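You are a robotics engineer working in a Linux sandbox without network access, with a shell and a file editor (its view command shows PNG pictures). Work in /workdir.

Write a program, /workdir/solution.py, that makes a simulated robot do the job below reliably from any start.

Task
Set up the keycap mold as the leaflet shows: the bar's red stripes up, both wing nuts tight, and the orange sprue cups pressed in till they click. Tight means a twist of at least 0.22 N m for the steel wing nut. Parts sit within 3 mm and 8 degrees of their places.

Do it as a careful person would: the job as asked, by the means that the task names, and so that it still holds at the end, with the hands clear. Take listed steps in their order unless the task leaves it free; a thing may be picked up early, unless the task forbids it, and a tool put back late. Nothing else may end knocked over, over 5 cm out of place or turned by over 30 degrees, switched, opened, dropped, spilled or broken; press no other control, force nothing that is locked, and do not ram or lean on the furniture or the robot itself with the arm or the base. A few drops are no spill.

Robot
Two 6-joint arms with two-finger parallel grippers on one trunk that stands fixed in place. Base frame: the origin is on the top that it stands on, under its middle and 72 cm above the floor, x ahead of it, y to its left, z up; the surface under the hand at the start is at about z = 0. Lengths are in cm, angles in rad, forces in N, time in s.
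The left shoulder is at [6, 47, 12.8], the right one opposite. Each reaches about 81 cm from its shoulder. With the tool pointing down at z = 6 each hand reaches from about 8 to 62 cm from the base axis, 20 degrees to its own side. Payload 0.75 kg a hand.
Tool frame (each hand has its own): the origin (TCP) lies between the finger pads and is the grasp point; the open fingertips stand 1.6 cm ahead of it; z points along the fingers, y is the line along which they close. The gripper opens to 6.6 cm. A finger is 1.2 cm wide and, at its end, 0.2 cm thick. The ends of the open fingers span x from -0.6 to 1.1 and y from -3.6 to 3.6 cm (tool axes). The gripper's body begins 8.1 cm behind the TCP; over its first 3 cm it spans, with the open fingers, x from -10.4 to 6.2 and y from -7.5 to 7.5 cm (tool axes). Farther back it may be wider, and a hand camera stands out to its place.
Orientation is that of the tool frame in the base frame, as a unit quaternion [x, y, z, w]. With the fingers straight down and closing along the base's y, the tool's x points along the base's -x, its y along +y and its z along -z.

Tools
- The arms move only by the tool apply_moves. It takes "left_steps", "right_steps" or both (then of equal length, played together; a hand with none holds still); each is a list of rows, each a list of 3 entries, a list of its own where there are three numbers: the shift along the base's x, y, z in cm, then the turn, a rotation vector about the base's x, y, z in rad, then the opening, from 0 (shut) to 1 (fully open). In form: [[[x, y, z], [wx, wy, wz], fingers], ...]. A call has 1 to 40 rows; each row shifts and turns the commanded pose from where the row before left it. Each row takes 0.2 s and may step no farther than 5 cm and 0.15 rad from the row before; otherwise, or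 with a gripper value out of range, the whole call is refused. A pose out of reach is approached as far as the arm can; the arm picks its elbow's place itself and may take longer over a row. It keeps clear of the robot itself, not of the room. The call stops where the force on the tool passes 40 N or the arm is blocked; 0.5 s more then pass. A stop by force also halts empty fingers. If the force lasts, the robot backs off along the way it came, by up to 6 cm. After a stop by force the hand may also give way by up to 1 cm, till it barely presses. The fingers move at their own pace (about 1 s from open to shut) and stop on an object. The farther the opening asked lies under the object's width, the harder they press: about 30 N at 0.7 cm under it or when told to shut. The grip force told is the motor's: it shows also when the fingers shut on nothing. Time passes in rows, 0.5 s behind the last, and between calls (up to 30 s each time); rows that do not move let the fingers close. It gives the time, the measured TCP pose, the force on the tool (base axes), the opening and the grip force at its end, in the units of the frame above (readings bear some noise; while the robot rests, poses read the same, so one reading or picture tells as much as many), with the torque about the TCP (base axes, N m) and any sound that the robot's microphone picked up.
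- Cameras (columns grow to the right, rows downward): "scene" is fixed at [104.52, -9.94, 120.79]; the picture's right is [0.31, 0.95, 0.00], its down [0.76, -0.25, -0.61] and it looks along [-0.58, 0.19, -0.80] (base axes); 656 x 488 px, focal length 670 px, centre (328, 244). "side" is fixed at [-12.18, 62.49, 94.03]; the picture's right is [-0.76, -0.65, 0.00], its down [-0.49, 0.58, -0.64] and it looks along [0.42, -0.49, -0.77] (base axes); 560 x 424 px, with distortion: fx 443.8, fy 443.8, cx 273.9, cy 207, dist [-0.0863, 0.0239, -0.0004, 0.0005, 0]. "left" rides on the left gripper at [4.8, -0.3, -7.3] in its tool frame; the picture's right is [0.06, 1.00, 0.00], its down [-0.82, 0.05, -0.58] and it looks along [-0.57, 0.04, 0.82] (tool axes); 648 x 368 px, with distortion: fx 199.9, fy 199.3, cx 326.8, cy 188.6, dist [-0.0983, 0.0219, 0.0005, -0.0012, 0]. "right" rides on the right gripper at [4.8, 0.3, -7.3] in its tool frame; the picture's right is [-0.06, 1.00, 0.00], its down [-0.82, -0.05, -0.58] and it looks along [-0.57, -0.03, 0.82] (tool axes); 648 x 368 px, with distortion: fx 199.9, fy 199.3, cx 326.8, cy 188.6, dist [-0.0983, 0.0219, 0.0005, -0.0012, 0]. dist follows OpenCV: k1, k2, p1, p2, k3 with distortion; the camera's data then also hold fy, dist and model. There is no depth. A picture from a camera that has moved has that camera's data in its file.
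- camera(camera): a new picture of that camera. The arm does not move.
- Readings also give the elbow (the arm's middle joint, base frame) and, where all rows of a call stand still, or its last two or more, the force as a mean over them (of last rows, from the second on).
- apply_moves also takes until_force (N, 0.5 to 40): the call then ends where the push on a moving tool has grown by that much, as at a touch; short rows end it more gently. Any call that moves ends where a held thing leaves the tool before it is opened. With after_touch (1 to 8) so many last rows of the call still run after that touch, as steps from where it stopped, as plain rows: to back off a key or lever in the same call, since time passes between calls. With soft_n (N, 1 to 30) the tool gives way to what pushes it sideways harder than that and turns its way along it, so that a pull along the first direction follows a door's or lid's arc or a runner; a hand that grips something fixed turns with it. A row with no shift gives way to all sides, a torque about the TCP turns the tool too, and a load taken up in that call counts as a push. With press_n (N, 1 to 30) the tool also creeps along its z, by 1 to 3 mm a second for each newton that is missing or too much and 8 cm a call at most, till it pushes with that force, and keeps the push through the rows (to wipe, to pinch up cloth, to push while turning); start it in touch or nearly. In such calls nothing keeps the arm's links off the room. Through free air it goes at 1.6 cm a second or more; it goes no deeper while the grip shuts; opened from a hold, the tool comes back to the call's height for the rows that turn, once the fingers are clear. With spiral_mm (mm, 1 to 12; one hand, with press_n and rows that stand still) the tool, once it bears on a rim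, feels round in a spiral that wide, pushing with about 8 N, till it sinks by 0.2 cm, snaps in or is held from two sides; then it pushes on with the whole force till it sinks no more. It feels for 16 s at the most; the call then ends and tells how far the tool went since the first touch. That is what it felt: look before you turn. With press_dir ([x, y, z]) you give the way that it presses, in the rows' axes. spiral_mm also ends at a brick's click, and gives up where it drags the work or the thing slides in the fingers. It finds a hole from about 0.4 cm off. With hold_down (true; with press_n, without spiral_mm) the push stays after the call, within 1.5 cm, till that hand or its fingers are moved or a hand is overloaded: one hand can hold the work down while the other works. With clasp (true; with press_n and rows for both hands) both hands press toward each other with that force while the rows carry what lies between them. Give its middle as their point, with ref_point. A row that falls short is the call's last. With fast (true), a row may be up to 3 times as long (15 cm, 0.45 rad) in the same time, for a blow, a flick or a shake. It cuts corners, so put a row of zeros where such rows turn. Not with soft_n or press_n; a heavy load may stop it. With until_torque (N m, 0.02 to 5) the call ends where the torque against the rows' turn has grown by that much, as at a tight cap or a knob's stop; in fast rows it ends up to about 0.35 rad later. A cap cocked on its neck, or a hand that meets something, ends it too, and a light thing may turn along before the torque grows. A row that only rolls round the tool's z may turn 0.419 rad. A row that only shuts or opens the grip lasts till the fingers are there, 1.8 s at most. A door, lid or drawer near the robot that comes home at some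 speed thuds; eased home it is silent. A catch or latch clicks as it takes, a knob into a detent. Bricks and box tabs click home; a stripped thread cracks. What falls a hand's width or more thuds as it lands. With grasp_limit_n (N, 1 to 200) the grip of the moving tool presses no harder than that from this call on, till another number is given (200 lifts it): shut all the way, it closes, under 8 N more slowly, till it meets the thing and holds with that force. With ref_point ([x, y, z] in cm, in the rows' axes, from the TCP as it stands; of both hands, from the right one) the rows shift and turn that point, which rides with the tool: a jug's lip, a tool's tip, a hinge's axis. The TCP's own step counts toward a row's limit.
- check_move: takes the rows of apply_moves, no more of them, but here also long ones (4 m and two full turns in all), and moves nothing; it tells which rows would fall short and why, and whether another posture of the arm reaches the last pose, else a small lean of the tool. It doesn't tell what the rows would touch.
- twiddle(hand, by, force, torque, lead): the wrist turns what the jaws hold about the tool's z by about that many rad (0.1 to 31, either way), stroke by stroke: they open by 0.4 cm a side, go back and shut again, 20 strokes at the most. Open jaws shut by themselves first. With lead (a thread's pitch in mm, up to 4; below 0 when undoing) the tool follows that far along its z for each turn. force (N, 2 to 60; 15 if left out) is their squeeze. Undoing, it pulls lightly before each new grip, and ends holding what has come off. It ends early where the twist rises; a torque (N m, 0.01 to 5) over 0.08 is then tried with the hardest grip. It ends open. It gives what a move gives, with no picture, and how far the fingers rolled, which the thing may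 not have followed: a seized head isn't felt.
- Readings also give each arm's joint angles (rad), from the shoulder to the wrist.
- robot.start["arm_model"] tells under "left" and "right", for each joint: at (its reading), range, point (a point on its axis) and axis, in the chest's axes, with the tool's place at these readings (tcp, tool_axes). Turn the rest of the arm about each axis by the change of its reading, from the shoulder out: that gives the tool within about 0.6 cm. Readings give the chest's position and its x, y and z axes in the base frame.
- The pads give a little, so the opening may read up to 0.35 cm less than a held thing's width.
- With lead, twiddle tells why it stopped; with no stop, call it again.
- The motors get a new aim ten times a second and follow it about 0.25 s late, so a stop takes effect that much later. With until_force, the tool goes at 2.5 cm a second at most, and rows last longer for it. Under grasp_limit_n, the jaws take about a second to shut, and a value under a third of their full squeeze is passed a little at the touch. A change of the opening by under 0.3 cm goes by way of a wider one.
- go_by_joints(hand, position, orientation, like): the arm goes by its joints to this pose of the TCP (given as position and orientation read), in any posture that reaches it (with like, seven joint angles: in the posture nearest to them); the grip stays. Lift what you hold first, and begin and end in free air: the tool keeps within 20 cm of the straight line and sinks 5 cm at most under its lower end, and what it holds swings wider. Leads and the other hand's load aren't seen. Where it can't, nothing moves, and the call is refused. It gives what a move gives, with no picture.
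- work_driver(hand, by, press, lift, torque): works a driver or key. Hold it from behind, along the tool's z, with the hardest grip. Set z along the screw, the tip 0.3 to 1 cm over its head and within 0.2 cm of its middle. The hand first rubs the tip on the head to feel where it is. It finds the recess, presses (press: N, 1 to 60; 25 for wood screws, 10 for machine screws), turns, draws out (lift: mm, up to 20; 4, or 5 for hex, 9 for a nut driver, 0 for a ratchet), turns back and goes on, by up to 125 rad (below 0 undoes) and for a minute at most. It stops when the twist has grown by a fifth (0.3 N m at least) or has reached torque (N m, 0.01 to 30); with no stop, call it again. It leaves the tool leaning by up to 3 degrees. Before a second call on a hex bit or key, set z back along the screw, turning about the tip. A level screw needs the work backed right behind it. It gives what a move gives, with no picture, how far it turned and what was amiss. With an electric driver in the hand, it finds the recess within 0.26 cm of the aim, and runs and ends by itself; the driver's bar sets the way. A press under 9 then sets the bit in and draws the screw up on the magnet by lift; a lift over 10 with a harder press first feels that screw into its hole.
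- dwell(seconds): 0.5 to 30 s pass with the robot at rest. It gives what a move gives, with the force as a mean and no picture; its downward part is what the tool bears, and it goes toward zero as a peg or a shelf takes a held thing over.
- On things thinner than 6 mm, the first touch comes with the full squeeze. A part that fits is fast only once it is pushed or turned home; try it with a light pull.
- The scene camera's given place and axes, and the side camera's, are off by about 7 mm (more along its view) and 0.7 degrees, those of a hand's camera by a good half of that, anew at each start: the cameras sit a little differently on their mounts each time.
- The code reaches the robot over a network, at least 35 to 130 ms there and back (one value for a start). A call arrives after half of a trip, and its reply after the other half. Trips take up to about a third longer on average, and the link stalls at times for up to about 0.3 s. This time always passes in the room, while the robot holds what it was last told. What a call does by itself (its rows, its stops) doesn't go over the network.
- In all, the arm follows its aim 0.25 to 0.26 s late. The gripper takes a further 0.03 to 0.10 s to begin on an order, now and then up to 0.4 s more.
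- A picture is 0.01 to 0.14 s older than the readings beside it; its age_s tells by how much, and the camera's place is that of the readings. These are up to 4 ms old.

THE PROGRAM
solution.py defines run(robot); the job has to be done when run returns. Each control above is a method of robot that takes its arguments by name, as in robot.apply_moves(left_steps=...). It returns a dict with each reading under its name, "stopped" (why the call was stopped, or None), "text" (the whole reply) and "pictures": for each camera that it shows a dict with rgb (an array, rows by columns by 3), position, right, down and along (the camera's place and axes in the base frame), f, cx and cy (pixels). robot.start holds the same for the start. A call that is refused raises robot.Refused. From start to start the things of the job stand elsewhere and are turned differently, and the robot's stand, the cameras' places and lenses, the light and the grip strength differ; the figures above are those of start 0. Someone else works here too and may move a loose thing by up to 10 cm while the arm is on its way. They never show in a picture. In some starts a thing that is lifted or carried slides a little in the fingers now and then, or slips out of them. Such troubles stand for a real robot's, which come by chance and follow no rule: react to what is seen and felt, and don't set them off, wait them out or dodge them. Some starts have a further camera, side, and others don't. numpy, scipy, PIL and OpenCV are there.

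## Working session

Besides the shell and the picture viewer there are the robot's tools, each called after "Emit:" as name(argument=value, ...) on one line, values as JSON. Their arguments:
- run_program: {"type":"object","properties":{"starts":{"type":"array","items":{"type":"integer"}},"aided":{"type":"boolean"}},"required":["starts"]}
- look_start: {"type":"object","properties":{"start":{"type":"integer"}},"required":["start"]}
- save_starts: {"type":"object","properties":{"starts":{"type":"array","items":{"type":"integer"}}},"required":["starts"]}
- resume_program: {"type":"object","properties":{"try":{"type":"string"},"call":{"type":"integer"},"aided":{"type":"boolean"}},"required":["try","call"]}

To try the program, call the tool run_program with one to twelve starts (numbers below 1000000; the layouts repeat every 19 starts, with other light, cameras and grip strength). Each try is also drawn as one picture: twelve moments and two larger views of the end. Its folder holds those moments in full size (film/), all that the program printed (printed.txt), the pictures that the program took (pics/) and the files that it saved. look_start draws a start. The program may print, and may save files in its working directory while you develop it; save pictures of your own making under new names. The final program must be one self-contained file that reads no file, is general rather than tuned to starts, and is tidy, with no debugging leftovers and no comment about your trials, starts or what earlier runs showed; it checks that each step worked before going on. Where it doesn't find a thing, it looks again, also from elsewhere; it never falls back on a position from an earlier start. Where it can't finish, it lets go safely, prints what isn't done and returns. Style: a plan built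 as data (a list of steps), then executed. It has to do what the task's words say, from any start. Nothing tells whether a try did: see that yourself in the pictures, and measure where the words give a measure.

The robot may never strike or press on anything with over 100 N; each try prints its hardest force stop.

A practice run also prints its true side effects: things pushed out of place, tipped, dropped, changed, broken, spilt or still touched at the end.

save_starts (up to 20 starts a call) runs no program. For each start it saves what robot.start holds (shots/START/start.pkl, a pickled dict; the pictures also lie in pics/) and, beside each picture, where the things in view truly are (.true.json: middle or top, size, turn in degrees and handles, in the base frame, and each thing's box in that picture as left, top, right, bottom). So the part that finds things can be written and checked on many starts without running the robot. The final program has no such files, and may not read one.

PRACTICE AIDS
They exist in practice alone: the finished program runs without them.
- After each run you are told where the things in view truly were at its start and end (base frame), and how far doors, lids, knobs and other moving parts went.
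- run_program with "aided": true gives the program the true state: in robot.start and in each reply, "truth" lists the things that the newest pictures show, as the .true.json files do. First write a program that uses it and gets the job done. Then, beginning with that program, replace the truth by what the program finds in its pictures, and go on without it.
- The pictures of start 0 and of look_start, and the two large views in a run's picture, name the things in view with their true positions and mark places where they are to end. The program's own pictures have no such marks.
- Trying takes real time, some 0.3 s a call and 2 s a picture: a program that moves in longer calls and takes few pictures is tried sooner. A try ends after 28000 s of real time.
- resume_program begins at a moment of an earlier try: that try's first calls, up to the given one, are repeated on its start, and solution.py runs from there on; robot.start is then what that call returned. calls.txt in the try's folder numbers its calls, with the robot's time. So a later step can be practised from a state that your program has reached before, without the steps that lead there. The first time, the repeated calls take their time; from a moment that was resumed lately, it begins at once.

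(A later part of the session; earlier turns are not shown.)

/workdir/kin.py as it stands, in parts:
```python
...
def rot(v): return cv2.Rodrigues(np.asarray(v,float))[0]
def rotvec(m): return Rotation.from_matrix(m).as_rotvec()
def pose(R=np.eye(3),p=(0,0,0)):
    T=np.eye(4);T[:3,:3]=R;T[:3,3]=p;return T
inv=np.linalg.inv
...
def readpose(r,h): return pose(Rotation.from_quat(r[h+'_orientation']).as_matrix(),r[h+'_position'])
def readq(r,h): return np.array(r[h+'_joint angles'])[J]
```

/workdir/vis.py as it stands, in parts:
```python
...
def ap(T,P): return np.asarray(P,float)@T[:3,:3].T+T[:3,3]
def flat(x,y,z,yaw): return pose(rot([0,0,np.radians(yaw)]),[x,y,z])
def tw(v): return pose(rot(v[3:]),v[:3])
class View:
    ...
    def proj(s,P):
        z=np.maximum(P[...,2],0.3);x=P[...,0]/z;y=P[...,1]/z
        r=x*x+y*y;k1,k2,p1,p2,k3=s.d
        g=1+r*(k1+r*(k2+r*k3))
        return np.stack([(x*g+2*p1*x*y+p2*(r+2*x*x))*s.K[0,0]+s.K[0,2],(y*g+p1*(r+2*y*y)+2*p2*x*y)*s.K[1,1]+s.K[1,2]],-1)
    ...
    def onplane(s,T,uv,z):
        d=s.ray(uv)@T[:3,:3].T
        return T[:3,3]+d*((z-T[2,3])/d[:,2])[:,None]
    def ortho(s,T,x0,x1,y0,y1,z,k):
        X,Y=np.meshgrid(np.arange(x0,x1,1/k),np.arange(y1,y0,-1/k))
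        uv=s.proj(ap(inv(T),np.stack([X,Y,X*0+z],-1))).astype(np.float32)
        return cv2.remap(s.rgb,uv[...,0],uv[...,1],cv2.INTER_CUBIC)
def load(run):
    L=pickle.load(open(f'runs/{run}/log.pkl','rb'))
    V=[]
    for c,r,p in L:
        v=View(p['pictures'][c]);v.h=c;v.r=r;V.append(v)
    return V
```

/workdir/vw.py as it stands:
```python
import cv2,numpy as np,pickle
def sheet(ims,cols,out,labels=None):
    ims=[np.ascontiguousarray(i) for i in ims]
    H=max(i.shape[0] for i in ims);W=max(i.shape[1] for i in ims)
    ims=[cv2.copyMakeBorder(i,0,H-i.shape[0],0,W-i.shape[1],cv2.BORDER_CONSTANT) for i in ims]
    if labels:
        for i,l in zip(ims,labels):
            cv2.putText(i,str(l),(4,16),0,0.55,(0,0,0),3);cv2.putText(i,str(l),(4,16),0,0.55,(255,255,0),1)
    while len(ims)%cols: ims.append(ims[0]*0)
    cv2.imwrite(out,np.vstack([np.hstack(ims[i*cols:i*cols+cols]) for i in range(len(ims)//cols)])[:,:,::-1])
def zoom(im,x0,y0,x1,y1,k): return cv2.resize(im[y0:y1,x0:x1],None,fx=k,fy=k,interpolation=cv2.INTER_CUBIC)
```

View /workdir/v/b.png

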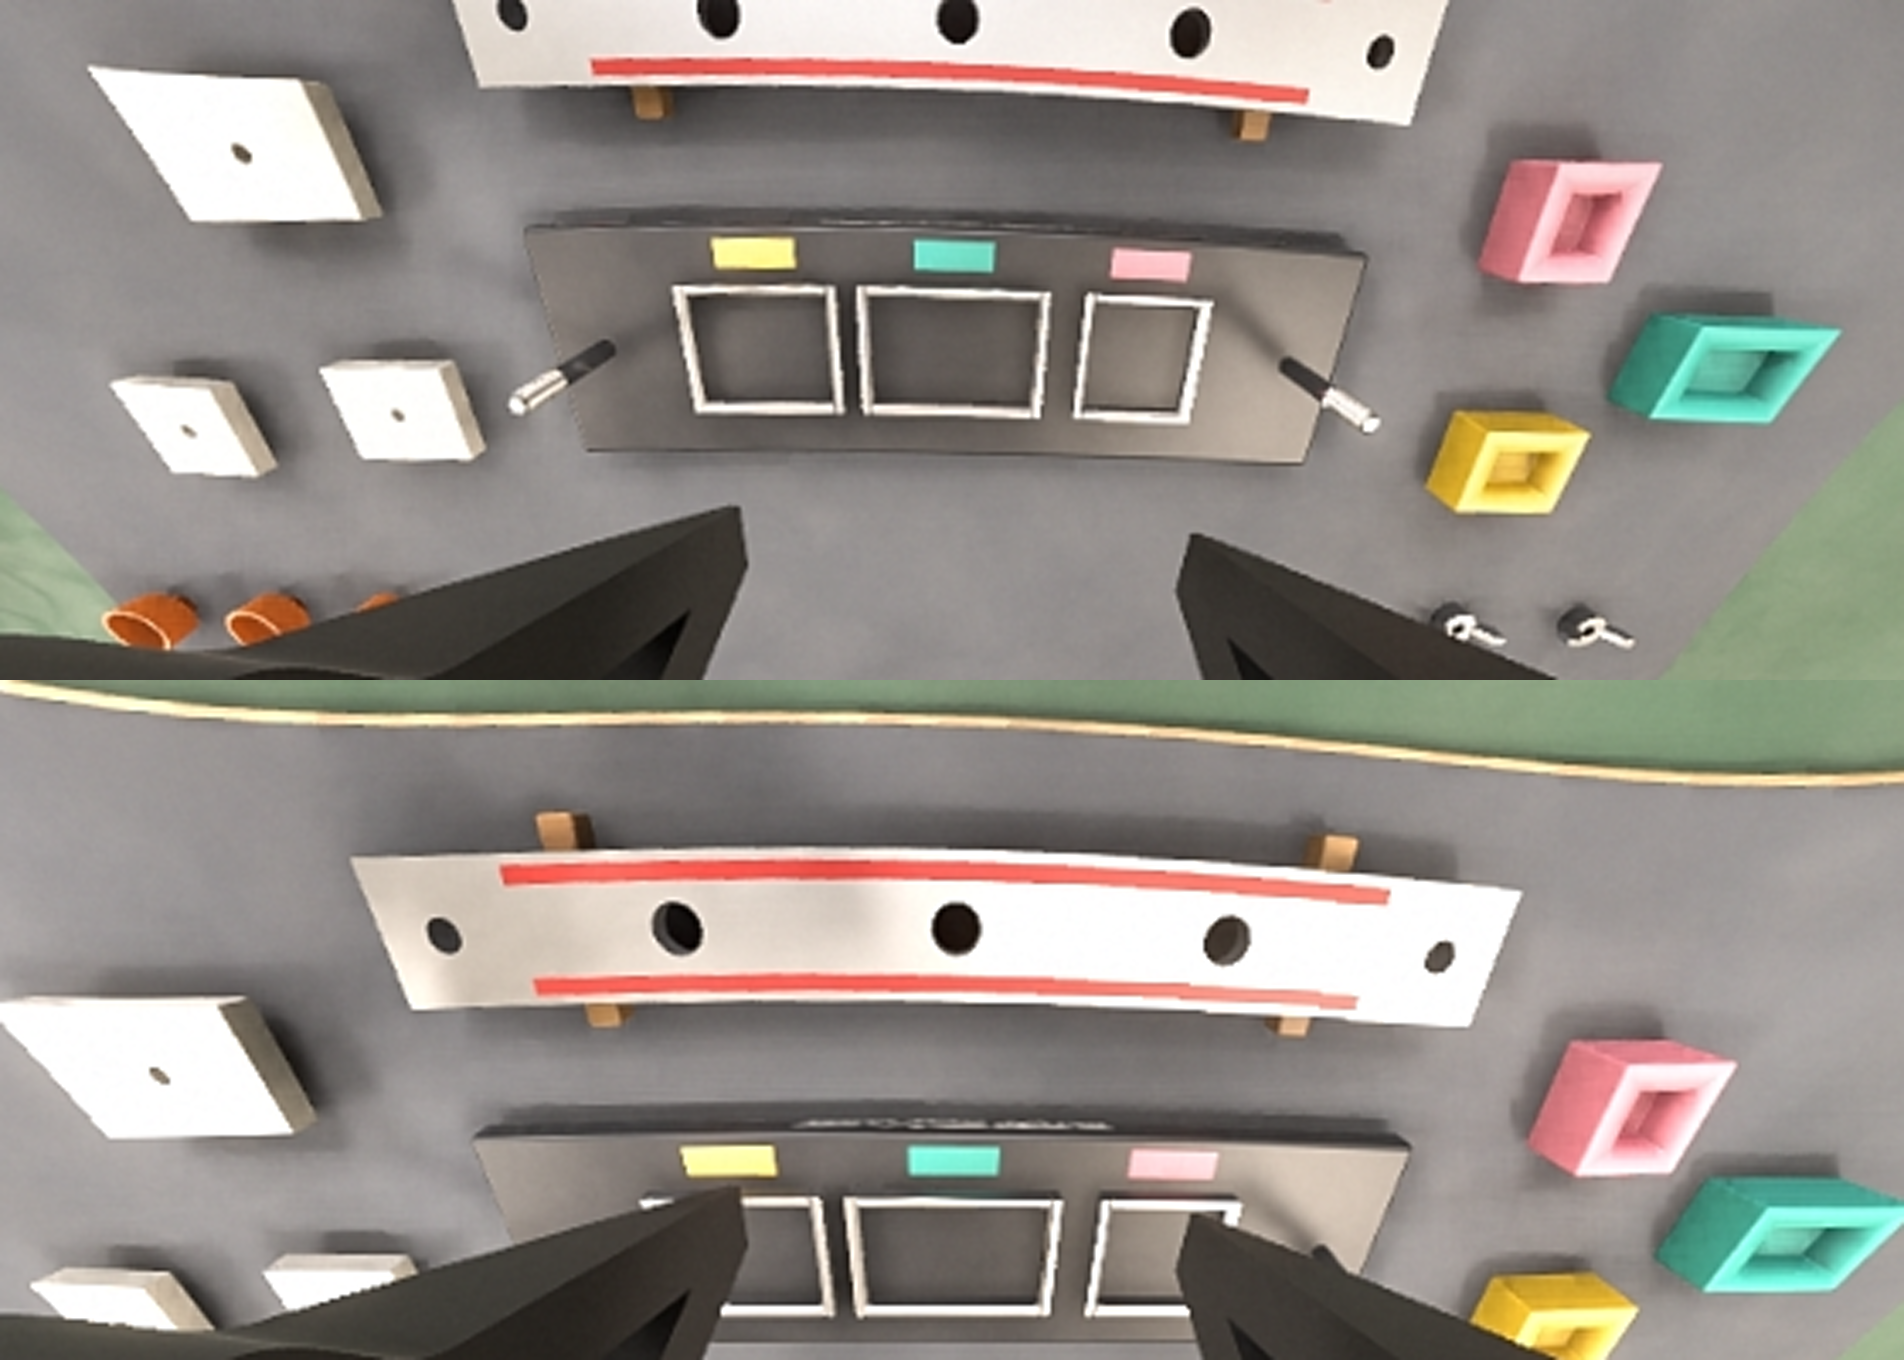

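```bash
cd /workdir; cat > t3.py <<'E'
from vis import *
V=load('002_start3')
def px(u,v,i): return [(u+0.5)/3.4-0.5+40,(v-680*i+0.5)/3.4-0.5]
def cor(c,yaw,L,sx,sy,z): return ap(flat(c[0],c[1],0,yaw+90),[sx*1.6,sy*L/2,z])
A=[((241,153),[21.7,-18.5,2.5]),((188,431),[29.7,-25.5,2.5]),((398,415),[29.2,-17.5,2.5]),((481,87),[20.2,-11.1,2.7]),((1409,125),[20.2,14.1,2.7]),
 ((1662,163),cor((22.2,20.5),-86,3.2,-1,1,3.1)),((1606,282),cor((22.2,20.5),-86,3.2,1,1,3.1)),((1842,331),cor((26.2,29),-89,5.1,-1,1,3.1)),((1766,422),cor((26.2,29),-89,5.1,1,1,3.1)),((1549,513),cor((30.2,22.5),-87,4.15,1,1,3.1)),((1458,513),cor((30.2,22.5),-87,4.15,1,-1,3.1)),((90,67),cor((21.7,-18.5),-89,5.1,-1,-1,2.5))]
B=[((159,1075),[21.7,-18.5,2.5]),((412,1009),[20.2,-11.1,2.7]),((1468,1026),[20.2,14.1,2.7]),((352,858),[17.2,-11.1,2.7]),((1522,891),[17.2,14.1,2.7]),
((1737,1063),cor((22.2,20.5),-86,3.2,-1,1,3.1)),((1672,1172),cor((22.2,20.5),-86,3.2,1,1,3.1)),((1578,1176),cor((22.2,20.5),-86,3.2,1,-1,3.1)),((1838,1292),cor((26.2,29),-89,5.1,1,1,3.1)),((1706,1291),cor((26.2,29),-89,5.1,1,-1,3.1)),((1639,1307),cor((30.2,22.5),-87,4.15,-1,1,3.1))]
Ts=[]
for i,(v,C) in enumerate([(V[7],A),(V[8],B)]):
    uv=np.array([px(*c[0],i) for c in C]);P=np.array([c[1] for c in C])
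    r=least_squares(lambda x:(v.proj(ap(inv(v.T@tw(x)),P))-uv).ravel(),np.zeros(6))
    T=v.T@tw(r.x);Ts.append(T)
    print(r.fun.round(1),T[:3,3]-v.T[:3,3],np.degrees(v.T[:3,:3]@r.x[3:]))
v=V[7];T=Ts[0]
for z in [1.7,1.9,2.1]:
    print(z,'plate',v.onplane(T,[px(*p,0) for p in [(527,232),(1366,259),(1304,463),(588,450)]],z)[:,:2].ravel())
z=1.9
print('tags',v.onplane(T,[px(*p,0) for p in [(711,238),(795,268),(914,240),(994,272),(1113,249),(1187,281)]],z))
print('rims',v.onplane(T,[px(*p,0) for p in [(672,285),(846,414),(856,285),(1041,417),(1086,294),(1190,423),(688,296),(833,403)]],z+.3))
print('stud',v.onplane(T,[px(*p,0) for p in [(518,405),(1371,424)]],7.7),v.onplane(T,[px(*p,0) for p in [(607,350),(1289,366)]],z))
v=V[8];T=Ts[1]
print('bar',v.onplane(T,[px(*p,1) for p in [(444,935),(678,928),(956,928),(1227,940),(1439,957),(931,928),(981,928),(427,935),(462,935),(499,865),(504,884),(1390,889),(534,979),(537,994),(1356,1009)]],2.7))
v=V[7];T=Ts[0]
sheet([v.ortho(T,22,33,-13,16,2.0,60).transpose(1,0,2),V[8].ortho(Ts[1],15,22,-13,16,2.7,60).transpose(1,0,2)],1,'v/b.png')
E
python3 t3.py
```

```text
[ 0.7  0.1  0.   0.2 -0.1  0.1  0.2 -0.3 -0.4 -0.   0.  -0.   0.4  0.5 -0.4 -0.6  0.6  0.5  0.5 -0.2 -1.1 -0.1 -0.5 -0.1] [-0.28  -0.172 -0.315] [ 1.403 -1.951 -1.432]
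[-0.1  0.3  0.2 -0.2 -0.1  0.1  0.  -0.1 -0.4 -0.3  1.1 -0.7  0.3  0.4 -0.8  0.2 -0.9 -0.3 -0.5  0.4  1.1  0.3] [-0.205 -0.083 -0.374] [ 1.171 -1.736 -1.968]
1.7 plate [ 23.792 -11.532  23.794  14.612  30.796  14.623  30.841 -11.548]
1.9 plate [ 23.774 -11.421  23.776  14.498  30.718  14.508  30.763 -11.437]
2.1 plate [ 23.756 -11.31   23.758  14.383  30.64   14.394  30.684 -11.326]
tags [[24.016 -5.825  1.9  ]
 [24.855 -3.378  1.9  ]
 [24.016  0.271  1.9  ]
 [24.848  2.716  1.9  ]
 [24.039  6.323  1.9  ]
 [24.826  8.804  1.9  ]]
rims [[25.295 -7.157  2.2  ]
 [29.349 -2.08   2.2  ]
 [25.279 -1.502  2.2  ]
 [29.309  4.516  2.2  ]
 [25.33   5.586  2.2  ]
 [29.322  9.732  2.2  ]
 [25.618 -6.719  2.2  ]
 [28.977 -2.488  2.2  ]]
stud [[27.243 -9.735  7.7  ]
 [27.244 12.763  7.7  ]] [[27.309 -9.831  1.9  ]
 [27.266 12.89   1.9  ]]
bar [[ 18.693  -9.738   2.7  ]
 [ 18.691  -4.519   2.7  ]
 [ 18.686   1.462   2.7  ]
 [ 18.692   7.484   2.7  ]
 [ 18.707  12.685   2.7  ]
 [ 18.696   0.924   2.7  ]
 [ 18.674   2.001   2.7  ]
 [ 18.681 -10.121   2.7  ]
 [ 18.705  -9.333   2.7  ]
 [ 17.403  -8.046   2.7  ]
 [ 17.754  -8.058   2.7  ]
 [ 17.423  10.972   2.7  ]
 [ 19.656  -8.006   2.7  ]
 [ 19.978  -8.038   2.7  ]
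 [ 19.99   11.007   2.7  ]]
```

```bash
cd /workdir; cat > trk.py <<'E'
from vis import *
CH={'light':(1/3,1/3,1/3),'pink':(1,-1,0),'teal':(-1,1,0),'yellow':(.5,.5,-1),'orange':(1,0,-1)}
def seg(a,b,step=0.25,trim=0.15,n=None):
    a=np.array(a,float);b=np.array(b,float);L=np.linalg.norm(b-a);t=(b-a)/L
    n=n or max(2,int(L/step))
    s=np.linspace(min(trim,L/3),L-min(trim,L/3),n)
    return np.c_[a+s[:,None]*t,np.tile(t,(n,1))]
def rect(cx,cy,z,a,b,na,nb,flip=False,trim=.15):
    c=[(cx-a,cy-b,z),(cx+a,cy-b,z),(cx+a,cy+b,z),(cx-a,cy+b,z)]
    E=np.vstack([seg(c[i],c[(i+1)%4],n=[na,nb][i%2],trim=trim) for i in range(4)])
    if flip:E[:,3:]*=-1
    return E
def circ(cx,cy,z,r,n=16,flip=False):
    a=np.arange(n)*2*np.pi/n;s=-1 if flip else 1
    return np.c_[cx+r*np.cos(a),cy+r*np.sin(a),a*0+z,-s*np.sin(a),s*np.cos(a),a*0]
def chan(v,c):
    if not hasattr(v,'c'): v.c={}
    if c not in v.c: v.c[c]=cv2.GaussianBlur(v.f@np.float32(CH[c]),(0,0),0.6)
    return v.c[c]
def pn(v,T,E):
    uv=v.proj(ap(T,E[:,:3]));t=v.proj(ap(T,E[:,:3]+0.01*E[:,3:]))-uv
    t/=np.linalg.norm(t,axis=1)[:,None]+1e-12
    return uv,np.c_[t[:,1],-t[:,0]]
def measure(v,c,uv,n,R):
    s=np.arange(-R-1,R+1.01,0.5);t=np.c_[-n[:,1],n[:,0]]
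    I=0
    for o in (-1,0,1):
        q=(uv[:,None]+s[None,:,None]*n[:,None]+o*t[:,None]).astype(np.float32)
        I=I+cv2.remap(chan(v,c),q[...,0],q[...,1],cv2.INTER_CUBIC)/3
    g=I[:,2:]-I[:,:-2];s=s[1:-1]
    pk=(g[:,1:-1]>=g[:,2:])&(g[:,1:-1]>=g[:,:-2])
    sc=np.where(pk,g[:,1:-1],0)*np.exp(-.5*(s[1:-1]/R)**2)
    i=sc.argmax(1)+1;k=np.arange(len(i))
    a,b,c=g[k,i-1],g[k,i],g[k,i+1]
    d=s[i]+0.25*(a-c)/np.minimum(a-2*b+c,-1e-6)
    return d,np.where(sc.max(1)>0,b,0)
def draw(v,T,Es,k=3,im=None,col=(0,255,0)):
    if im is None: im=cv2.resize(v.rgb,None,fx=k,fy=k,interpolation=cv2.INTER_CUBIC)
    for E in Es:
        for p in v.proj(ap(T,E[:,:3])):
            if abs(p).max()<2000: cv2.circle(im,tuple((((p+.5)*k-.5)*16).round().astype(int)),12,col,-1,cv2.LINE_AA,4)
    return im
E
cat > ba.py <<'E'
from trk import *
import sys
P0=dict(pitch=6,tagv=2.8,taga=1.2,tagb=.4,rimz=2.2,rimc=.25,rimw=.15,L0=4.15,L1=5.1,L2=3.2,barv=8.5,baru=0,barz=2.7,stud=11.2,rs=.4,rh=.54,sv=1.125,sw=.175,sl=9.5,bw=1.5,bpitch=6)
def model(p):
    M=[]
    for i,c in enumerate(['yellow','teal','pink']):
        u=(i-1)*p['pitch'];L=p['L%d'%i]/2
        M.append((c,rect(u,p['tagv'],1.9,p['taga'],p['tagb'],8,3)))
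        o=p['rimc']+p['rimw'];M.append(('light',rect(u,0,p['rimz'],L+o,1.6+o,12,10,trim=.4)))
        o=p['rimc']-p['rimw'];M.append(('light',rect(u,0,p['rimz'],L+o,1.6+o,12,10,True)))
    u,v,z=p['baru'],p['barv'],p['barz']
    M.append(('light',rect(u,v,z,11.1+p['bw'],p['bw'],40,8)))
    for s in (-1,1):
        M.append(('pink',rect(u,v+s*p['sv'],z,p['sl'],p['sw'],30,2)))
        M.append(('light',circ(u+s*p['stud'],v,z,p['rs'],flip=True)))
    for s in (-1,0,1): M.append(('light',circ(u+s*p['bpitch'],v,z,p['rh'],flip=True)))
    return M
B=flat(27.2,1.5,0,90)
def fmask(v):
    L=cv2.GaussianBlur(v.f.max(2),(0,0),1.5);m=np.zeros(L.shape,np.uint8)
    cv2.fillPoly(m,[np.array([[0,185],[268,135],[272,175],[215,368],[0,368]]),np.array([[648,185],[380,135],[378,175],[440,368],[648,368]])],1)
    return m>0
def ok(v,T,E,uv):
    m=(uv[:,0]>4)&(uv[:,0]<643)&(uv[:,1]>4)&(uv[:,1]<363)&(ap(T,E[:,:3])[:,2]>2)
    i=uv.round().astype(int).clip(0,[647,367])
    return m&~v.m[i[:,1],i[:,0]]
def corr(v,T,M,R):
    C=[]
    for c,E in M:
        uv,n=pn(v,T,E);d,g=measure(v,c,uv.clip(-50,999),n,R)
        C.append((uv+d[:,None]*n,n,ok(v,T,E,uv)&(g>6)))
    return [np.concatenate(x) for x in zip(*C)]
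def res(v,T,P,C): return ((v.proj(ap(T,P[C[2]]))-C[0][C[2]])*C[1][C[2]]).sum(1)
def coarse(v,T,M):
    best=(-1,)
    for yaw in (-3,0,3):
        T1=pose(rot([0,0,np.radians(yaw)]))@T;S=np.zeros((61,61),np.float32)
        for c,E in M:
            im=cv2.GaussianBlur(chan(v,c),(0,0),1.0)
            gx,gy=[np.pad(cv2.Sobel(im,cv2.CV_32F,*a)/8,30) for a in ((1,0),(0,1))]
            uv,n=pn(v,T1,E);m=ok(v,T1,E,uv)
            for (x,y),(a,b) in zip(uv[m].round().astype(int),n[m]): S+=np.clip(a*gx[y:y+61,x:x+61]+b*gy[y:y+61,x:x+61],-5,12)
        y,x=np.unravel_index(S.argmax(),S.shape)
        if S.max()>best[0]: best=(S.max(),pose(rot([-(y-30)/215,(x-30)/200,0]))@T1)
    return best[1]
def fit(v,T,M,Rs):
    P=np.vstack([E[:,:3] for c,E in M])
    for R in Rs:
        C=corr(v,T,M,R)
        r=least_squares(lambda x:res(v,tw(x)@T,P,C),np.zeros(6),loss='cauchy',f_scale=R/5,x_scale=[1,1,1,.1,.1,.1],max_nfev=15)
        T=tw(r.x)@T
    return T,r.fun
if __name__=='__main__':
    V=[]
    for run in ['003_start0','003_start1','003_start4']:
        W=load(run)
        for i in [0,2,4,5,7]+list(range(9,28))+[29,30,32,34,35,36,37]: W[i].id=(run,i);V.append(W[i])
    M=model(P0)
    for v in V:
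        v.m=fmask(v);v.X,r=fit(v,coarse(v,inv(v.T)@B,M),M,[6,6,4,3,2])
        v.bad=np.median(abs(r))>.45
        if v.bad: print(v.id,len(r),np.median(abs(r)))
    V=[v for v in V if not v.bad]
    p=dict(P0);keys=list(p)
    for it in range(5):
        M=model(p);P=np.vstack([E[:,:3] for c,E in M])
        dP=[np.vstack([E[:,:3] for c,E in model({**p,k:p[k]+1e-4})]) for k in keys]
        H=0;g=0;al=[]
        for v in V:
            v.X,_=fit(v,v.X,M,[2]);C=corr(v,v.X,M,2);r=res(v,v.X,P,C);al.append(r)
            w=1/np.sqrt(1+(r/.4)**2)*(0.3 if 9<=v.id[1]<21 else 1)
            A=np.array([(res(v,tw(e*1e-5)@v.X,P,C)-r)/1e-5 for e in np.eye(6)]).T*w[:,None]
            Jp=np.array([(res(v,v.X,Q,C)-r)/1e-4 for Q in dP]).T*w[:,None]
            Jp-=A@np.linalg.lstsq(A,Jp,rcond=None)[0]
            H=H+Jp.T@Jp;g=g+Jp.T@(r*w)
        d=-np.linalg.solve(H+np.eye(len(keys)),g)
        for k,x in zip(keys,d):p[k]+=x
        print(np.median(abs(np.concatenate(al))))
    print({k:round(float(x),3) for k,x in p.items()})
    pickle.dump((p,[(v.id,v.h,v.X,v.T,v.r) for v in V]),open('ba.pkl','wb'))
    sheet([draw(v,v.X,[E for c,E in M])[:700,500:1400] for v in [V[1],V[17],V[40],V[-2]]],2,'v/b.png')
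E
time python3 ba.py
```

```text
('003_start0', 2) 420 0.48253312104181506
('003_start0', 5) 257 0.6249256492209637
('003_start0', 7) 432 0.5898242382730654
('003_start0', 9) 441 0.49915625923107365
('003_start0', 11) 420 0.47919617751952026
('003_start0', 13) 452 0.4588557920998147
('003_start0', 15) 464 0.45784674249856555
('003_start0', 17) 468 0.48639132143646546
('003_start0', 19) 443 0.45551094835198863
('003_start0', 20) 465 0.4530036143471759
('003_start0', 23) 252 0.5649898977700804
('003_start0', 32) 266 0.5836736546415975
('003_start1', 4) 392 0.5258794349153835
('003_start1', 5) 277 0.4557100883723368
('003_start1', 23) 271 0.5021124479159411
('003_start1', 29) 345 0.45965721691931116
('003_start1', 36) 386 0.45487819455075906
('003_start4', 4) 301 0.6372400699399576
('003_start4', 5) 200 0.45992180152153456
('003_start4', 7) 440 0.5008693074332096
('003_start4', 10) 433 0.47049746416797683
('003_start4', 12) 431 0.47612827958835585
('003_start4', 16) 461 0.4530173252956141
('003_start4', 23) 290 0.5768507532678453
('003_start4', 29) 483 0.47244552146879354
('003_start4', 30) 384 0.4895528897250098
('003_start4', 32) 244 0.5515714359911603
0.3409835249098135
0.21372043340784636
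0.18957450985461127
0.18205768614759077
0.179886460301171
{'pitch': 6.003, 'tagv': 2.789, 'taga': 1.231, 'tagb': 0.43, 'rimz': 2.405, 'rimc': 0.228, 'rimw': 0.159, 'L0': 4.125, 'L1': 5.123, 'L2': 3.181, 'barv': 8.491, 'baru': -0.002, 'barz': 2.53, 'stud': 11.203, 'rs': 0.336, 'rh': 0.511, 'sv': 1.123, 'sw': 0.175, 'sl': 9.501, 'bw': 1.523, 'bpitch': 6.004}
real	0m15.569s
user	0m19.408s
sys	0m0.972s
```

View /workdir/v/b.png

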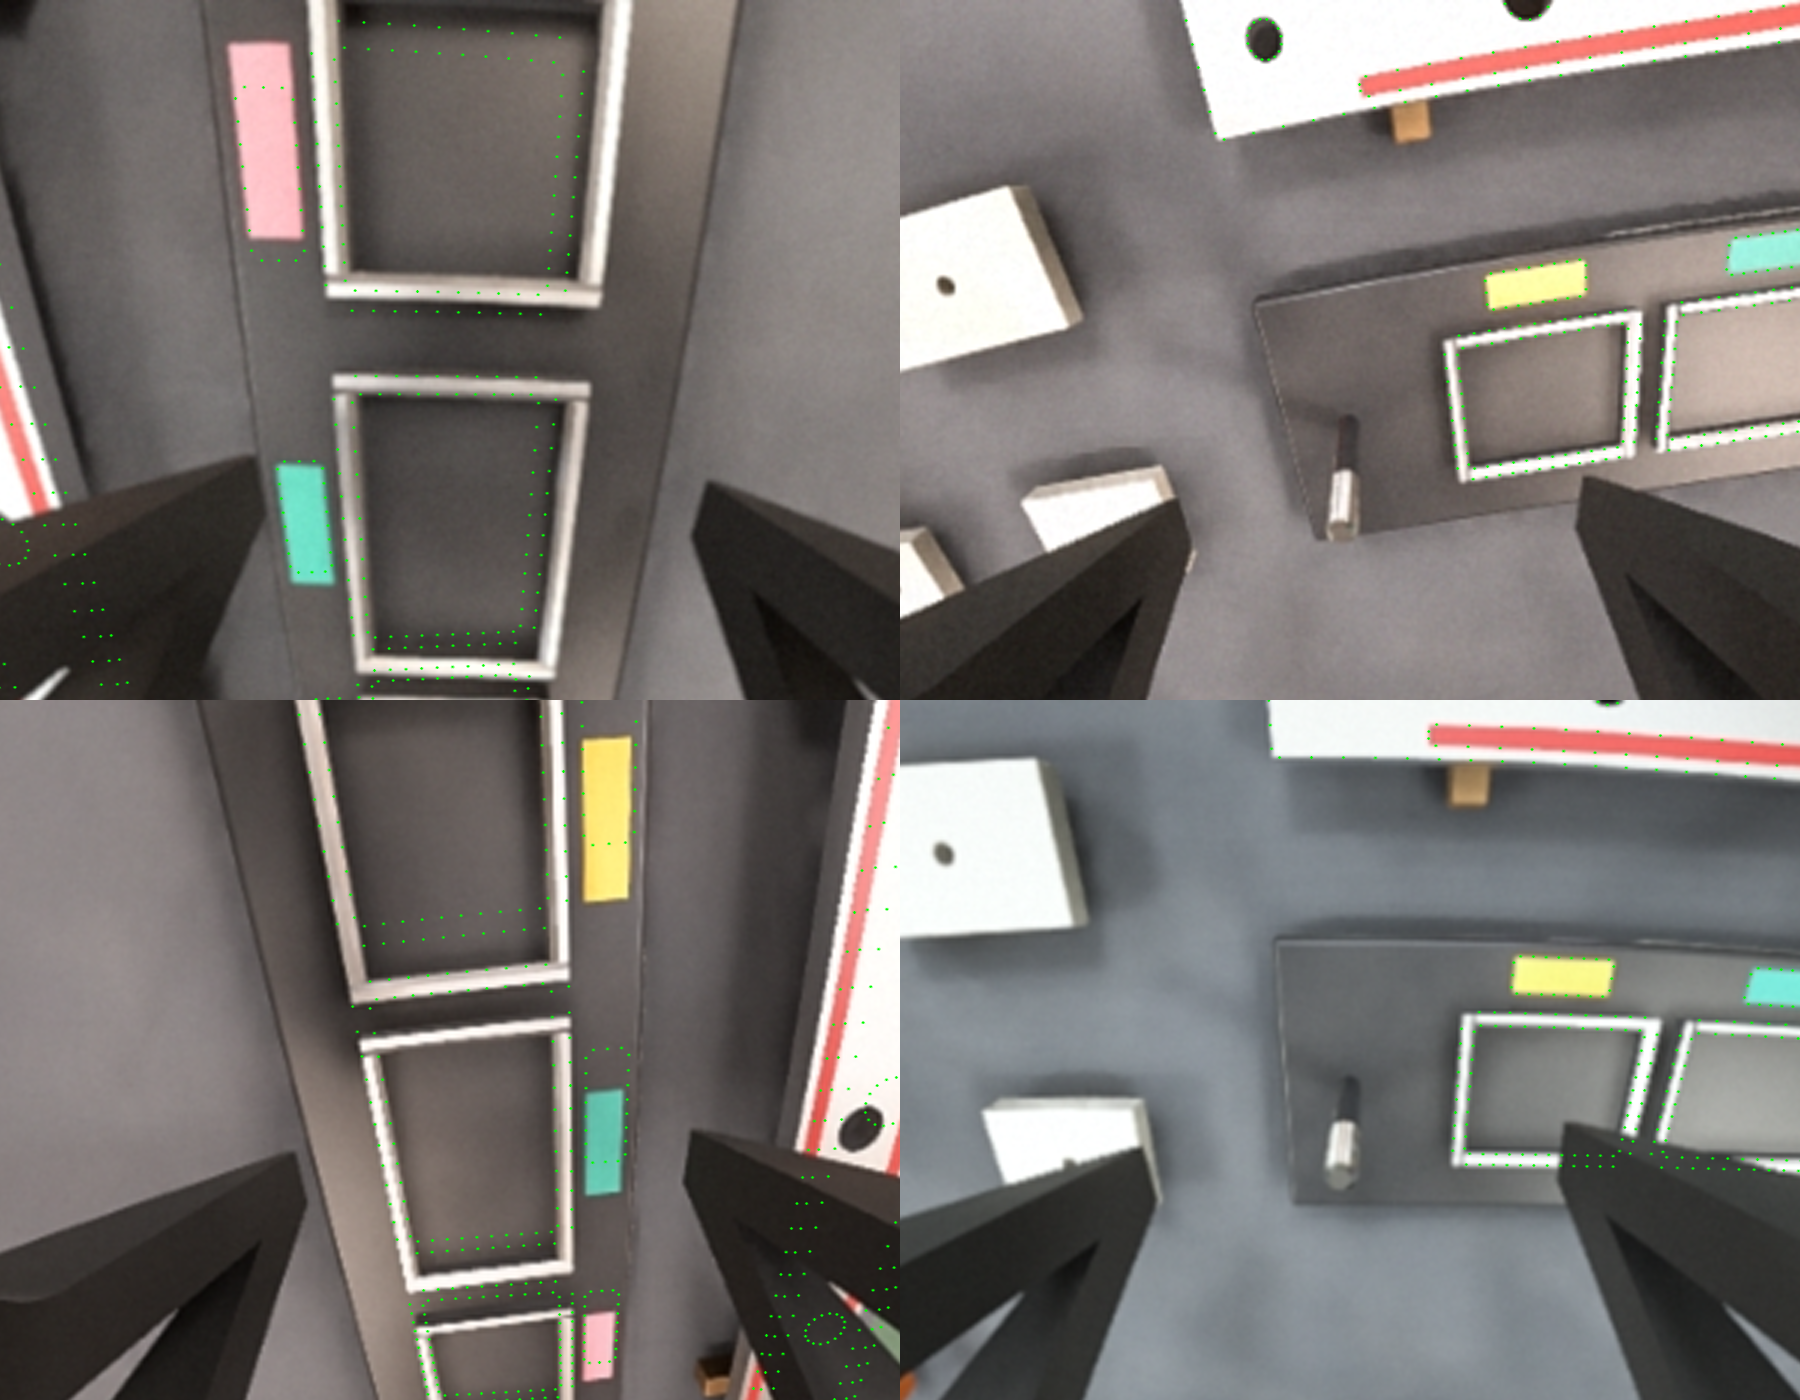

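```bash
cd /workdir; cat >> trk.py <<'E'
def dmaps(v,c,thr=5):
    if not hasattr(v,'dm'): v.dm={}
    if c not in v.dm:
        im=cv2.GaussianBlur(chan(v,c),(0,0),0.8)
        gx,gy=cv2.Sobel(im,cv2.CV_32F,1,0)/8,cv2.Sobel(im,cv2.CV_32F,0,1)/8
        e=cv2.Canny((gx*16).astype(np.int16),(gy*16).astype(np.int16),thr*12,thr*20,L2gradient=True)>0
        a=np.arctan2(gy,gx)
        v.dm[c]=np.array([cv2.distanceTransform((~(e&(np.cos(a-k*np.pi/6)>np.cos(0.45)))).astype(np.uint8),cv2.DIST_L2,3) for k in range(12)])
    return v.dm[c]
def search(v,T,M,S,okf,rng=np.random.default_rng(0)):
    """S: sqrt covariance of camera-frame twist"""
    P=[];K=[];cs=sorted({c for c,E in M})
    for c,E in M:
        uv,n=pn(v,T,E);m=okf(v,T,E,uv)
        P.append(E[m,:3]);K.append(cs.index(c)*12+np.round(np.arctan2(n[m,1],n[m,0])*6/np.pi).astype(int)%12)
    P=ap(T,np.vstack(P));K=np.concatenate(K);i=rng.permutation(len(P))[:200];P=P[i];K=K[i]
    D=np.concatenate([dmaps(v,c) for c in cs])
    uv=v.proj(P);Jm=np.array([(v.proj(ap(tw(1e-3*s),P))-uv)*1e3 for s in S.T]).reshape(6,-1)
    w,U=np.linalg.eigh(Jm@Jm.T/len(P))
    def cost(Z,cap):
        X=Z@S.T;Q=np.einsum('nij,pj->npi',Rotation.from_rotvec(X[:,3:]).as_matrix().astype('f4'),P.astype('f4'),optimize=True)+X[:,None,:3].astype('f4')
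        q=v.proj(Q)+.5
        return np.minimum(D[K,q[...,1].clip(0,367).astype(int),q[...,0].clip(0,647).astype(int)],cap).mean(1)/cap+0.002*(Z**2).sum(1)
    Z=rng.normal(size=(3000,6))
    for cap,step in [(14,7),(10,5),(7,3),(5,2),(4,1.2),(3,.7),(3,0)]:
        Z=Z[np.argsort(cost(Z,cap))[:40]]
        if step: Z=np.vstack([Z,np.repeat(Z,20,0)+(rng.normal(size=(800,6))*np.minimum(.5,.6*step/np.sqrt(w)))@U.T])
    return tw(S@Z[0])@T
E
sed -i 's/v.X,r=fit(v,coarse(v,inv(v.T)@B,M),M,\[6,6,4,3,2\])/v.X,r=fit(v,search(v,inv(v.T)@B,M,np.diag([.6,.6,.6,.045,.045,.045]),ok),M,[4,3,2])/; s/rimz=2.2,rimc=.25/rimz=2.6,rimc=.23/; s/tagv'"'"'\],1.9/tagv'"'"'],2.1/; s/rs=.4,rh=.54/rs=.34,rh=.51/; s/>.45/>.35/' ba.py; time python3 ba.py
cat > t4.py <<'E'
from trk import *
p,D=pickle.load(open('ba.pkl','rb'))
B=flat(27.2,1.5,0,90)
for id,h,X,T,r in D:
    Tt=B@inv(X);C=inv(readpose(r,h))@T
    a=Tt@inv(C);b=readpose(r,h)
    if id[0]!='003_start4' or not 9<=id[1]<21: print(id[0][-1],id[1],h,b[:3,3].round(1),readq(r,h).round(2),'dp',(a[:3,3]-b[:3,3]).round(2),'dr',np.degrees(rotvec(a[:3,:3]@b[:3,:3].T)).round(2))
E
python3 t4.py
```

```text
0 0 left [26.8  8.6 12.1] [ 1.06  0.32  1.5   0.02  1.35 -0.51] dp [ 0.73  0.56 -1.63] dr [ 4.34 -0.44 -1.6 ]
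0 4 left [27.   1.7  5.7] [ 1.13  0.59  1.27  0.02  1.3  -0.44] dp [ 0.53  0.93 -0.23] dr [ 4.85 -8.34 -1.39]
0 10 left [25.9  4.4  7.7] [ 1.12  0.48  1.39  0.03  1.31 -0.46] dp [ 0.66  0.63 -1.64] dr [ 4.19 -0.99 -1.62]
0 12 left [27.6  4.7  8.9] [ 1.09  0.49  1.34  0.03  1.36 -0.49] dp [ 0.63  0.61 -1.66] dr [ 4.27 -0.79 -1.57]
0 14 left [27.   7.1  9.3] [ 1.08  0.4   1.47  0.03  1.31 -0.51] dp [ 0.66  0.6  -1.64] dr [ 4.23 -0.74 -1.66]
0 16 left [27.4  4.8 10.6] [ 1.09  0.46  1.34  0.03  1.38 -0.49] dp [ 0.67  0.58 -1.65] dr [ 4.25 -0.8  -1.44]
0 18 left [26.1  3.2 10.3] [ 1.13  0.48  1.3   0.03  1.38 -0.44] dp [ 0.69  0.59 -1.63] dr [ 4.2  -1.16 -1.37]
0 21 left [27.1  6.2 13.6] [1.09 0.38 1.36 0.   1.42 1.09] dp [ 0.76  0.77 -1.63] dr [ 3.36 -1.37 -1.29]
0 22 left [26.7 12.5 11. ] [1.03 0.21 1.7  0.   1.24 1.03] dp [-0.17  2.68 -0.89] dr [ 3.09 -4.66  1.4 ]
0 24 left [21.7  2.5 16.2] [ 1.24  0.4   1.23 -0.01  1.5   1.24] dp [ 1.05  0.69 -1.66] dr [ 3.51 -1.41 -0.97]
0 25 left [19.3  1.9 12.5] [ 1.28  0.42  1.33  0.02  1.4  -0.28] dp [ 0.9   0.58 -1.66] dr [ 4.11 -1.4  -1.35]
0 26 left [19.   1.9  6.8] [ 1.28  0.47  1.45  0.02  1.23 -0.29] dp [ 0.17  0.67 -1.49] dr [  4.16 -14.72  -1.32]
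0 27 right [26.8 -8.4 14. ] [ 1.07  0.3   1.46  0.02  1.4  -0.51] dp [-0.43 -0.13 -0.53] dr [ 1.59  0.67 -5.82]
0 29 right [26.9 -2.5  8. ] [ 1.12  0.54  1.29  0.02  1.33 -0.46] dp [-0.47 -0.16 -0.5 ] dr [ 1.42  0.48 -5.85]
0 30 right [27.   1.4  5.8] [ 1.15  0.7   1.09  0.02  1.37 -0.43] dp [-0.51 -0.18 -0.49] dr [ 1.37  0.36 -5.82]
0 34 right [26.7 -0.  12.6] [ 1.14  0.61  1.    0.03  1.56 -0.43] dp [-0.49 -0.17 -0.5 ] dr [ 1.34  0.38 -5.61]
0 35 right [25.2 -3.  13.2] [ 1.16  0.46  1.25 -0.01  1.45  1.16] dp [-1.01  0.49 -0.42] dr [ 1.79  0.6  -5.7 ]
0 36 right [27.  -9.4 10.5] [ 1.07  0.3   1.57 -0.01  1.27  1.07] dp [-0.91  0.55 -0.39] dr [ 1.53  0.38 -5.91]
0 37 right [26.8 -9.8 10.5] [ 1.05  0.3   1.58  0.02  1.29 -0.52] dp [-0.4  -0.14 -0.54] dr [ 1.53  0.64 -5.91]
1 0 left [26.8  8.6 12.4] [ 1.06  0.32  1.49  0.02  1.36 -0.52] dp [ 0.14  0.42 -0.3 ] dr [ 1.55  1.02 -0.4 ]
1 2 left [26.9  2.6  8.2] [ 1.12  0.54  1.28  0.02  1.34 -0.46] dp [ 0.05  0.4  -0.25] dr [ 1.57  0.52 -0.35]
1 7 left [26.6  6.   5.8] [ 1.09  0.46  1.5   0.03  1.21 -0.49] dp [ 0.01  0.41 -0.27] dr [ 1.45  0.71 -0.48]
1 9 left [26.6  5.2  7.7] [ 1.1   0.46  1.43  0.03  1.28 -0.48] dp [ 0.09  0.42 -0.3 ] dr [ 1.51  0.79 -0.45]
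1 10 left [26.4  4.3  8. ] [ 1.12  0.47  1.4   0.03  1.29 -0.46] dp [ 0.09  0.4  -0.26] dr [ 1.49  0.65 -0.42]
1 11 left [27.   4.8  7.6] [ 1.1   0.47  1.41  0.03  1.28 -0.48] dp [ 0.04  0.39 -0.26] dr [ 1.48  0.64 -0.42]
1 12 left [27.5  5.6  6.7] [ 1.08  0.47  1.45  0.03  1.24 -0.5 ] dp [ 0.03  0.41 -0.28] dr [ 1.47  0.75 -0.45]
1 13 left [27.7  5.   7.9] [ 1.08  0.48  1.4   0.03  1.29 -0.5 ] dp [ 0.06  0.42 -0.25] dr [ 1.54  0.64 -0.44]
1 14 left [27.5  5.   7.9] [ 1.09  0.47  1.4   0.03  1.29 -0.49] dp [ 0.05  0.42 -0.26] dr [ 1.5   0.68 -0.42]
1 15 left [27.3  5.4  6.6] [ 1.09  0.48  1.44  0.03  1.25 -0.49] dp [ 0.05  0.41 -0.26] dr [ 1.5   0.74 -0.47]
1 16 left [27.2  5.   6.8] [ 1.09  0.48  1.43  0.03  1.25 -0.48] dp [ 0.06  0.43 -0.27] dr [ 1.48  0.75 -0.44]
1 17 left [27.6  4.5  6.6] [ 1.09  0.51  1.39  0.03  1.27 -0.49] dp [ 0.02  0.39 -0.27] dr [ 1.51  0.65 -0.44]
1 18 left [27.7  4.3  6.2] [ 1.09  0.51  1.4   0.02  1.24 -0.49] dp [ 0.04  0.4  -0.28] dr [ 1.52  0.6  -0.38]
1 19 left [28.3  3.8  8.6] [ 1.09  0.52  1.31  0.02  1.34 -0.49] dp [ 0.01  0.41 -0.29] dr [ 1.49  0.54 -0.35]
1 20 left [28.7  2.6  8.8] [ 1.09  0.56  1.23  0.02  1.38 -0.49] dp [ 0.04  0.4  -0.25] dr [ 1.56  0.52 -0.33]
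1 21 left [27.2  6.3 13.8] [ 1.09  0.37  1.36 -0.    1.42  1.09] dp [ 0.45  0.32 -0.27] dr [ 1.48  0.08 -0.3 ]
1 22 left [26.8 12.6 11.1] [ 1.03  0.21  1.7  -0.    1.24  1.03] dp [ 0.38  0.3  -0.27] dr [ 1.56  0.04 -0.38]
1 24 left [21.8  2.5 16.4] [ 1.24  0.4   1.22 -0.02  1.52  1.24] dp [ 0.6   0.32 -0.25] dr [ 1.56 -0.03 -0.22]
1 25 left [19.2  1.8 12.7] [ 1.28  0.42  1.33  0.02  1.4  -0.28] dp [ 0.21  0.47 -0.17] dr [ 1.53  0.4  -0.31]
1 26 left [18.8  1.8  6.9] [ 1.29  0.46  1.45  0.02  1.23 -0.29] dp [ 0.14  0.45 -0.18] dr [ 1.6   0.4  -0.45]
1 27 right [26.9 -8.5 14. ] [ 1.06  0.3   1.45  0.02  1.4  -0.51] dp [ 0.46 -0.68  0.5 ] dr [ 0.12  3.93 -1.42]
1 30 right [27.1  1.3  5.8] [ 1.15  0.69  1.09  0.02  1.38 -0.42] dp [-0.    0.26  0.8 ] dr [-0.47 -1.99 -1.45]
1 32 right [26.8  5.7  5.6] [ 1.15  0.68  1.13  0.13  1.13 -0.46] dp [0.12 0.68 0.74] dr [-0.15 -2.29 -1.41]
1 34 right [26.7 -0.3 12.5] [ 1.14  0.61  1.01  0.02  1.56 -0.43] dp [0.53 2.95 0.65] dr [-0.39  3.78 -0.98]
1 35 right [25.3 -3.1 13.1] [ 1.16  0.46  1.25 -0.    1.46  1.16] dp [ 0.3  -0.92  0.68] dr [ 0.01  4.6  -1.36]
1 37 right [26.8 -9.9 10.7] [ 1.05  0.3   1.58  0.02  1.29 -0.52] dp [ 0.43 -0.56  0.5 ] dr [ 0.07  3.94 -1.77]
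4 0 left [26.8  8.6 12.4] [ 1.06  0.31  1.5   0.03  1.35 -0.52] dp [0.29 0.09 0.49] dr [ 0.52 -0.34 -0.27]
4 2 left [27.   2.6  8.2] [ 1.12  0.54  1.28  0.03  1.35 -0.46] dp [ 0.12 -0.02  0.52] dr [ 0.61 -0.82 -0.04]
4 21 left [27.1  6.2 13.7] [ 1.09  0.37  1.36 -0.    1.42  1.09] dp [ 0.14 -0.03  0.51] dr [ 0.66 -0.99 -0.12]
4 22 left [26.8 12.6 11.1] [ 1.03  0.21  1.7  -0.    1.24  1.03] dp [ 0.26 -0.21  0.55] dr [ 0.93 -0.52 -0.15]
4 24 left [21.8  2.6 16.3] [ 1.24  0.4   1.23 -0.02  1.51  1.24] dp [0.24 0.1  0.54] dr [ 0.34 -1.45  0.22]
4 25 left [19.3  1.8 13. ] [ 1.27  0.42  1.32  0.02  1.41 -0.29] dp [0.21 0.01 0.61] dr [ 0.27 -0.8   0.23]
4 26 left [18.9  1.7  7. ] [ 1.28  0.47  1.44  0.03  1.24 -0.29] dp [ 0.18 -0.05  0.77] dr [ 0.52 -0.31 -0.17]
4 27 right [26.9 -8.7 13.7] [ 1.06  0.3   1.47  0.02  1.39 -0.52] dp [-0.46  0.47 -0.48] dr [1.48 1.49 4.45]
4 34 right [26.5 -0.1 12.3] [ 1.15  0.61  1.02  0.02  1.55 -0.43] dp [-0.48  0.51 -0.37] dr [1.46 1.52 4.7 ]
4 35 right [25.1 -3.2 12.9] [ 1.16  0.45  1.26 -0.    1.45  1.16] dp [ 0.3   0.65 -0.36] dr [1.33 2.03 4.73]
4 36 right [27.1 -9.7 10.4] [ 1.06  0.3   1.59 -0.    1.27  1.06] dp [ 0.34  0.74 -0.36] dr [1.3  1.99 4.17]
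4 37 right [26.6 -9.9 10.5] [ 1.06  0.3   1.59  0.02  1.29 -0.52] dp [-0.46  0.52 -0.41] dr [1.48 1.45 3.92]bash:  1307 Killed                     python3 ba.py

real	0m18.083s
user	0m21.451s
sys	0m4.546s
```

```bash
cd /workdir; sed -i 's/^        v.bad=/        v.dm={};v.bad=/' ba.py; time python3 ba.py
cat > t4.py <<'E'
from trk import *
p,D=pickle.load(open('ba.pkl','rb'))
B=flat(27.2,1.5,0,90)
for run in ['003_start0','003_start1','003_start4']:
  MV,st=pickle.load(open(f'runs/{run}/mv.pkl','rb'))
  for h in ['left','right']:
    k=Kin(st,h);d=[x for x in D if x[0][0]==run and x[1]==h]
    Cs=np.array([inv(readpose(x[4],h))@x[3] for x in d]);C=pose(Rotation.from_matrix(Cs[:,:3,:3]).mean().as_matrix(),np.median(Cs[:,:3,3],0))
    Q=[k.ik(x[3]@inv(C),readq(x[4],h)) for x in d]
    def f(z):
        o=[]
        for q,x in zip(Q,d):
            a=B@inv(x[2])@inv(C@tw(z[6:]));b=k.fk(q+z[:6])
            o.append(np.r_[a[:3,3]-b[:3,3],np.degrees(rotvec(a[:3,:3]@b[:3,:3].T))])
        return np.array(o)
    r=least_squares(lambda z:np.r_[(f(z)/[.03,.03,.03,.15,.15,.15]).ravel(),z/np.r_[[.05]*6,[.4]*3,[.007]*3]],np.zeros(12),loss='soft_l1')
    print(run,h,np.degrees(r.x[:6]),r.x[6:9],np.degrees(r.x[9:]),C[:3,3],rotvec(C[:3,:3]))
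    if run[-1]=='0':
        for x,e in zip(d,f(r.x)): print('   ',x[0][1],e.round(2))
    print('   rms',np.sqrt((f(r.x)**2).mean(0)))
E
python3 t4.py
```

```text
('003_start0', 4) 367 0.3869139886656888
('003_start0', 5) 261 0.3547648866524156
('003_start0', 21) 338 0.3625805996736001
('003_start0', 22) 292 0.42613613635063996
('003_start0', 23) 252 0.571948756020082
('003_start0', 36) 379 0.3706182840612018
('003_start1', 23) 282 0.4247958183465894
('003_start1', 36) 386 0.36387150860402206
('003_start4', 12) 431 0.360809788402915
('003_start4', 23) 298 0.3998925260013717
('003_start4', 32) 249 0.39507051879727373
0.23756085335816562
0.17534253000761024
0.17136010527129797
0.16928872465856887
0.16632607578903102
{'pitch': 6.006, 'tagv': 2.796, 'taga': 1.229, 'tagb': 0.427, 'rimz': 2.605, 'rimc': 0.221, 'rimw': 0.164, 'L0': 4.136, 'L1': 5.124, 'L2': 3.191, 'barv': 8.499, 'baru': -0.001, 'barz': 2.716, 'stud': 11.2, 'rs': 0.337, 'rh': 0.515, 'sv': 1.122, 'sw': 0.175, 'sl': 9.503, 'bw': 1.522, 'bpitch': 6.006}
003_start0 left [ 0.254  1.718 -0.887 -3.132  2.138 -0.46 ] [ 0.114 -0.076  0.536] [ 0.263 -0.228 -0.149] [ 4.765 -0.307 -7.279] [-0.488 -0.462  1.461]
    0 [ 0.03 -0.01 -0.07  0.05  0.29 -0.08]
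    2 [-0.02  0.    0.06  0.09 -0.1  -0.02]
    7 [ 0.04 -0.02 -0.01 -0.03  0.03  0.08]
    9 [ 0.02 -0.01  0.04 -0.02  0.05  0.01]
    10 [ 0.01  0.    0.01 -0.01 -0.04  0.05]
    11 [-0.02 -0.03  0.04  0.01 -0.03  0.01]
    12 [-0.02 -0.02  0.02 -0.01  0.03 -0.04]
    13 [-0.03 -0.02 -0.01 -0.07  0.01  0.03]
    14 [-0.   -0.   -0.03 -0.03 -0.    0.02]
    15 [ 0.01  0.02 -0.02 -0.05  0.02  0.03]
    16 [-0.01 -0.01  0.01 -0.04  0.07 -0.  ]
    17 [ 0.    0.02  0.01 -0.   -0.07 -0.03]
    18 [-0.02  0.02  0.05 -0.02 -0.12  0.03]
    19 [ 0.02 -0.02  0.    0.    0.02  0.02]
    20 [-0.01  0.   -0.01 -0.02  0.06  0.01]
    24 [ 0.   -0.01 -0.07 -0.02 -0.05 -0.1 ]
    25 [ 0.01  0.15 -0.03  0.14  0.02 -0.05]
    26 [ 0.05  0.16 -0.    0.2  -0.14  0.02]
   rms [0.022 0.054 0.036 0.067 0.093 0.043]
003_start0 right [ 0.218 -0.471  0.746  1.094 -1.549  5.703] [-0.019 -0.695 -0.102] [-0.096 -0.065  0.018] [ 4.648  0.256 -7.298] [-0.47  -0.498  1.577]
    27 [-0.02  0.03  0.01  0.06  0.16 -0.03]
    29 [ 0.    0.01 -0.01 -0.04 -0.03  0.  ]
    30 [-0.02 -0.05 -0.03 -0.06 -0.26 -0.  ]
    32 [ 0.02 -0.01  0.01  0.11 -0.52 -0.02]
    34 [-0.02 -0.05 -0.03 -0.06 -0.08  0.01]
    35 [ 0.   -0.01  0.07  0.28 -0.   -0.01]
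    37 [ 0.02  0.05 -0.    0.04  0.24  0.01]
   rms [0.015 0.035 0.032 0.123 0.247 0.015]
003_start1 left [-0.329  0.328 -0.556 -0.684  1.834 -0.471] [-0.207  0.054  0.149] [-0.177 -0.254 -0.127] [ 4.76  -0.295 -7.268] [-0.491 -0.462  1.462]
   rms [0.034 0.037 0.029 0.042 0.109 0.029]
003_start1 right [-1.999 -0.511 -0.405  3.395  2.288 -1.054] [-0.152  0.216 -0.087] [ 0.515 -0.061 -0.053] [ 4.625  0.377 -7.31 ] [-0.468 -0.5    1.576]
   rms [0.157 0.022 0.063 0.061 0.178 0.072]
003_start4 left [ 0.316  0.045 -1.018 -1.222  1.154  0.559] [-0.043  0.111 -0.203] [-0.135 -0.061 -0.051] [ 4.763 -0.284 -7.273] [-0.49  -0.462  1.46 ]
   rms [0.04  0.046 0.062 0.088 0.193 0.08 ]
003_start4 right [-0.681 -0.196  0.187  1.911 -0.64  -5.411] [0.504 0.144 0.392] [ 0.243 -0.077 -0.159] [ 4.767  0.425 -7.304] [-0.469 -0.498  1.575]
   rms [0.047 0.039 0.057 0.035 0.209 0.136]
real	0m20.669s
user	0m37.085s
sys	0m1.600s
```

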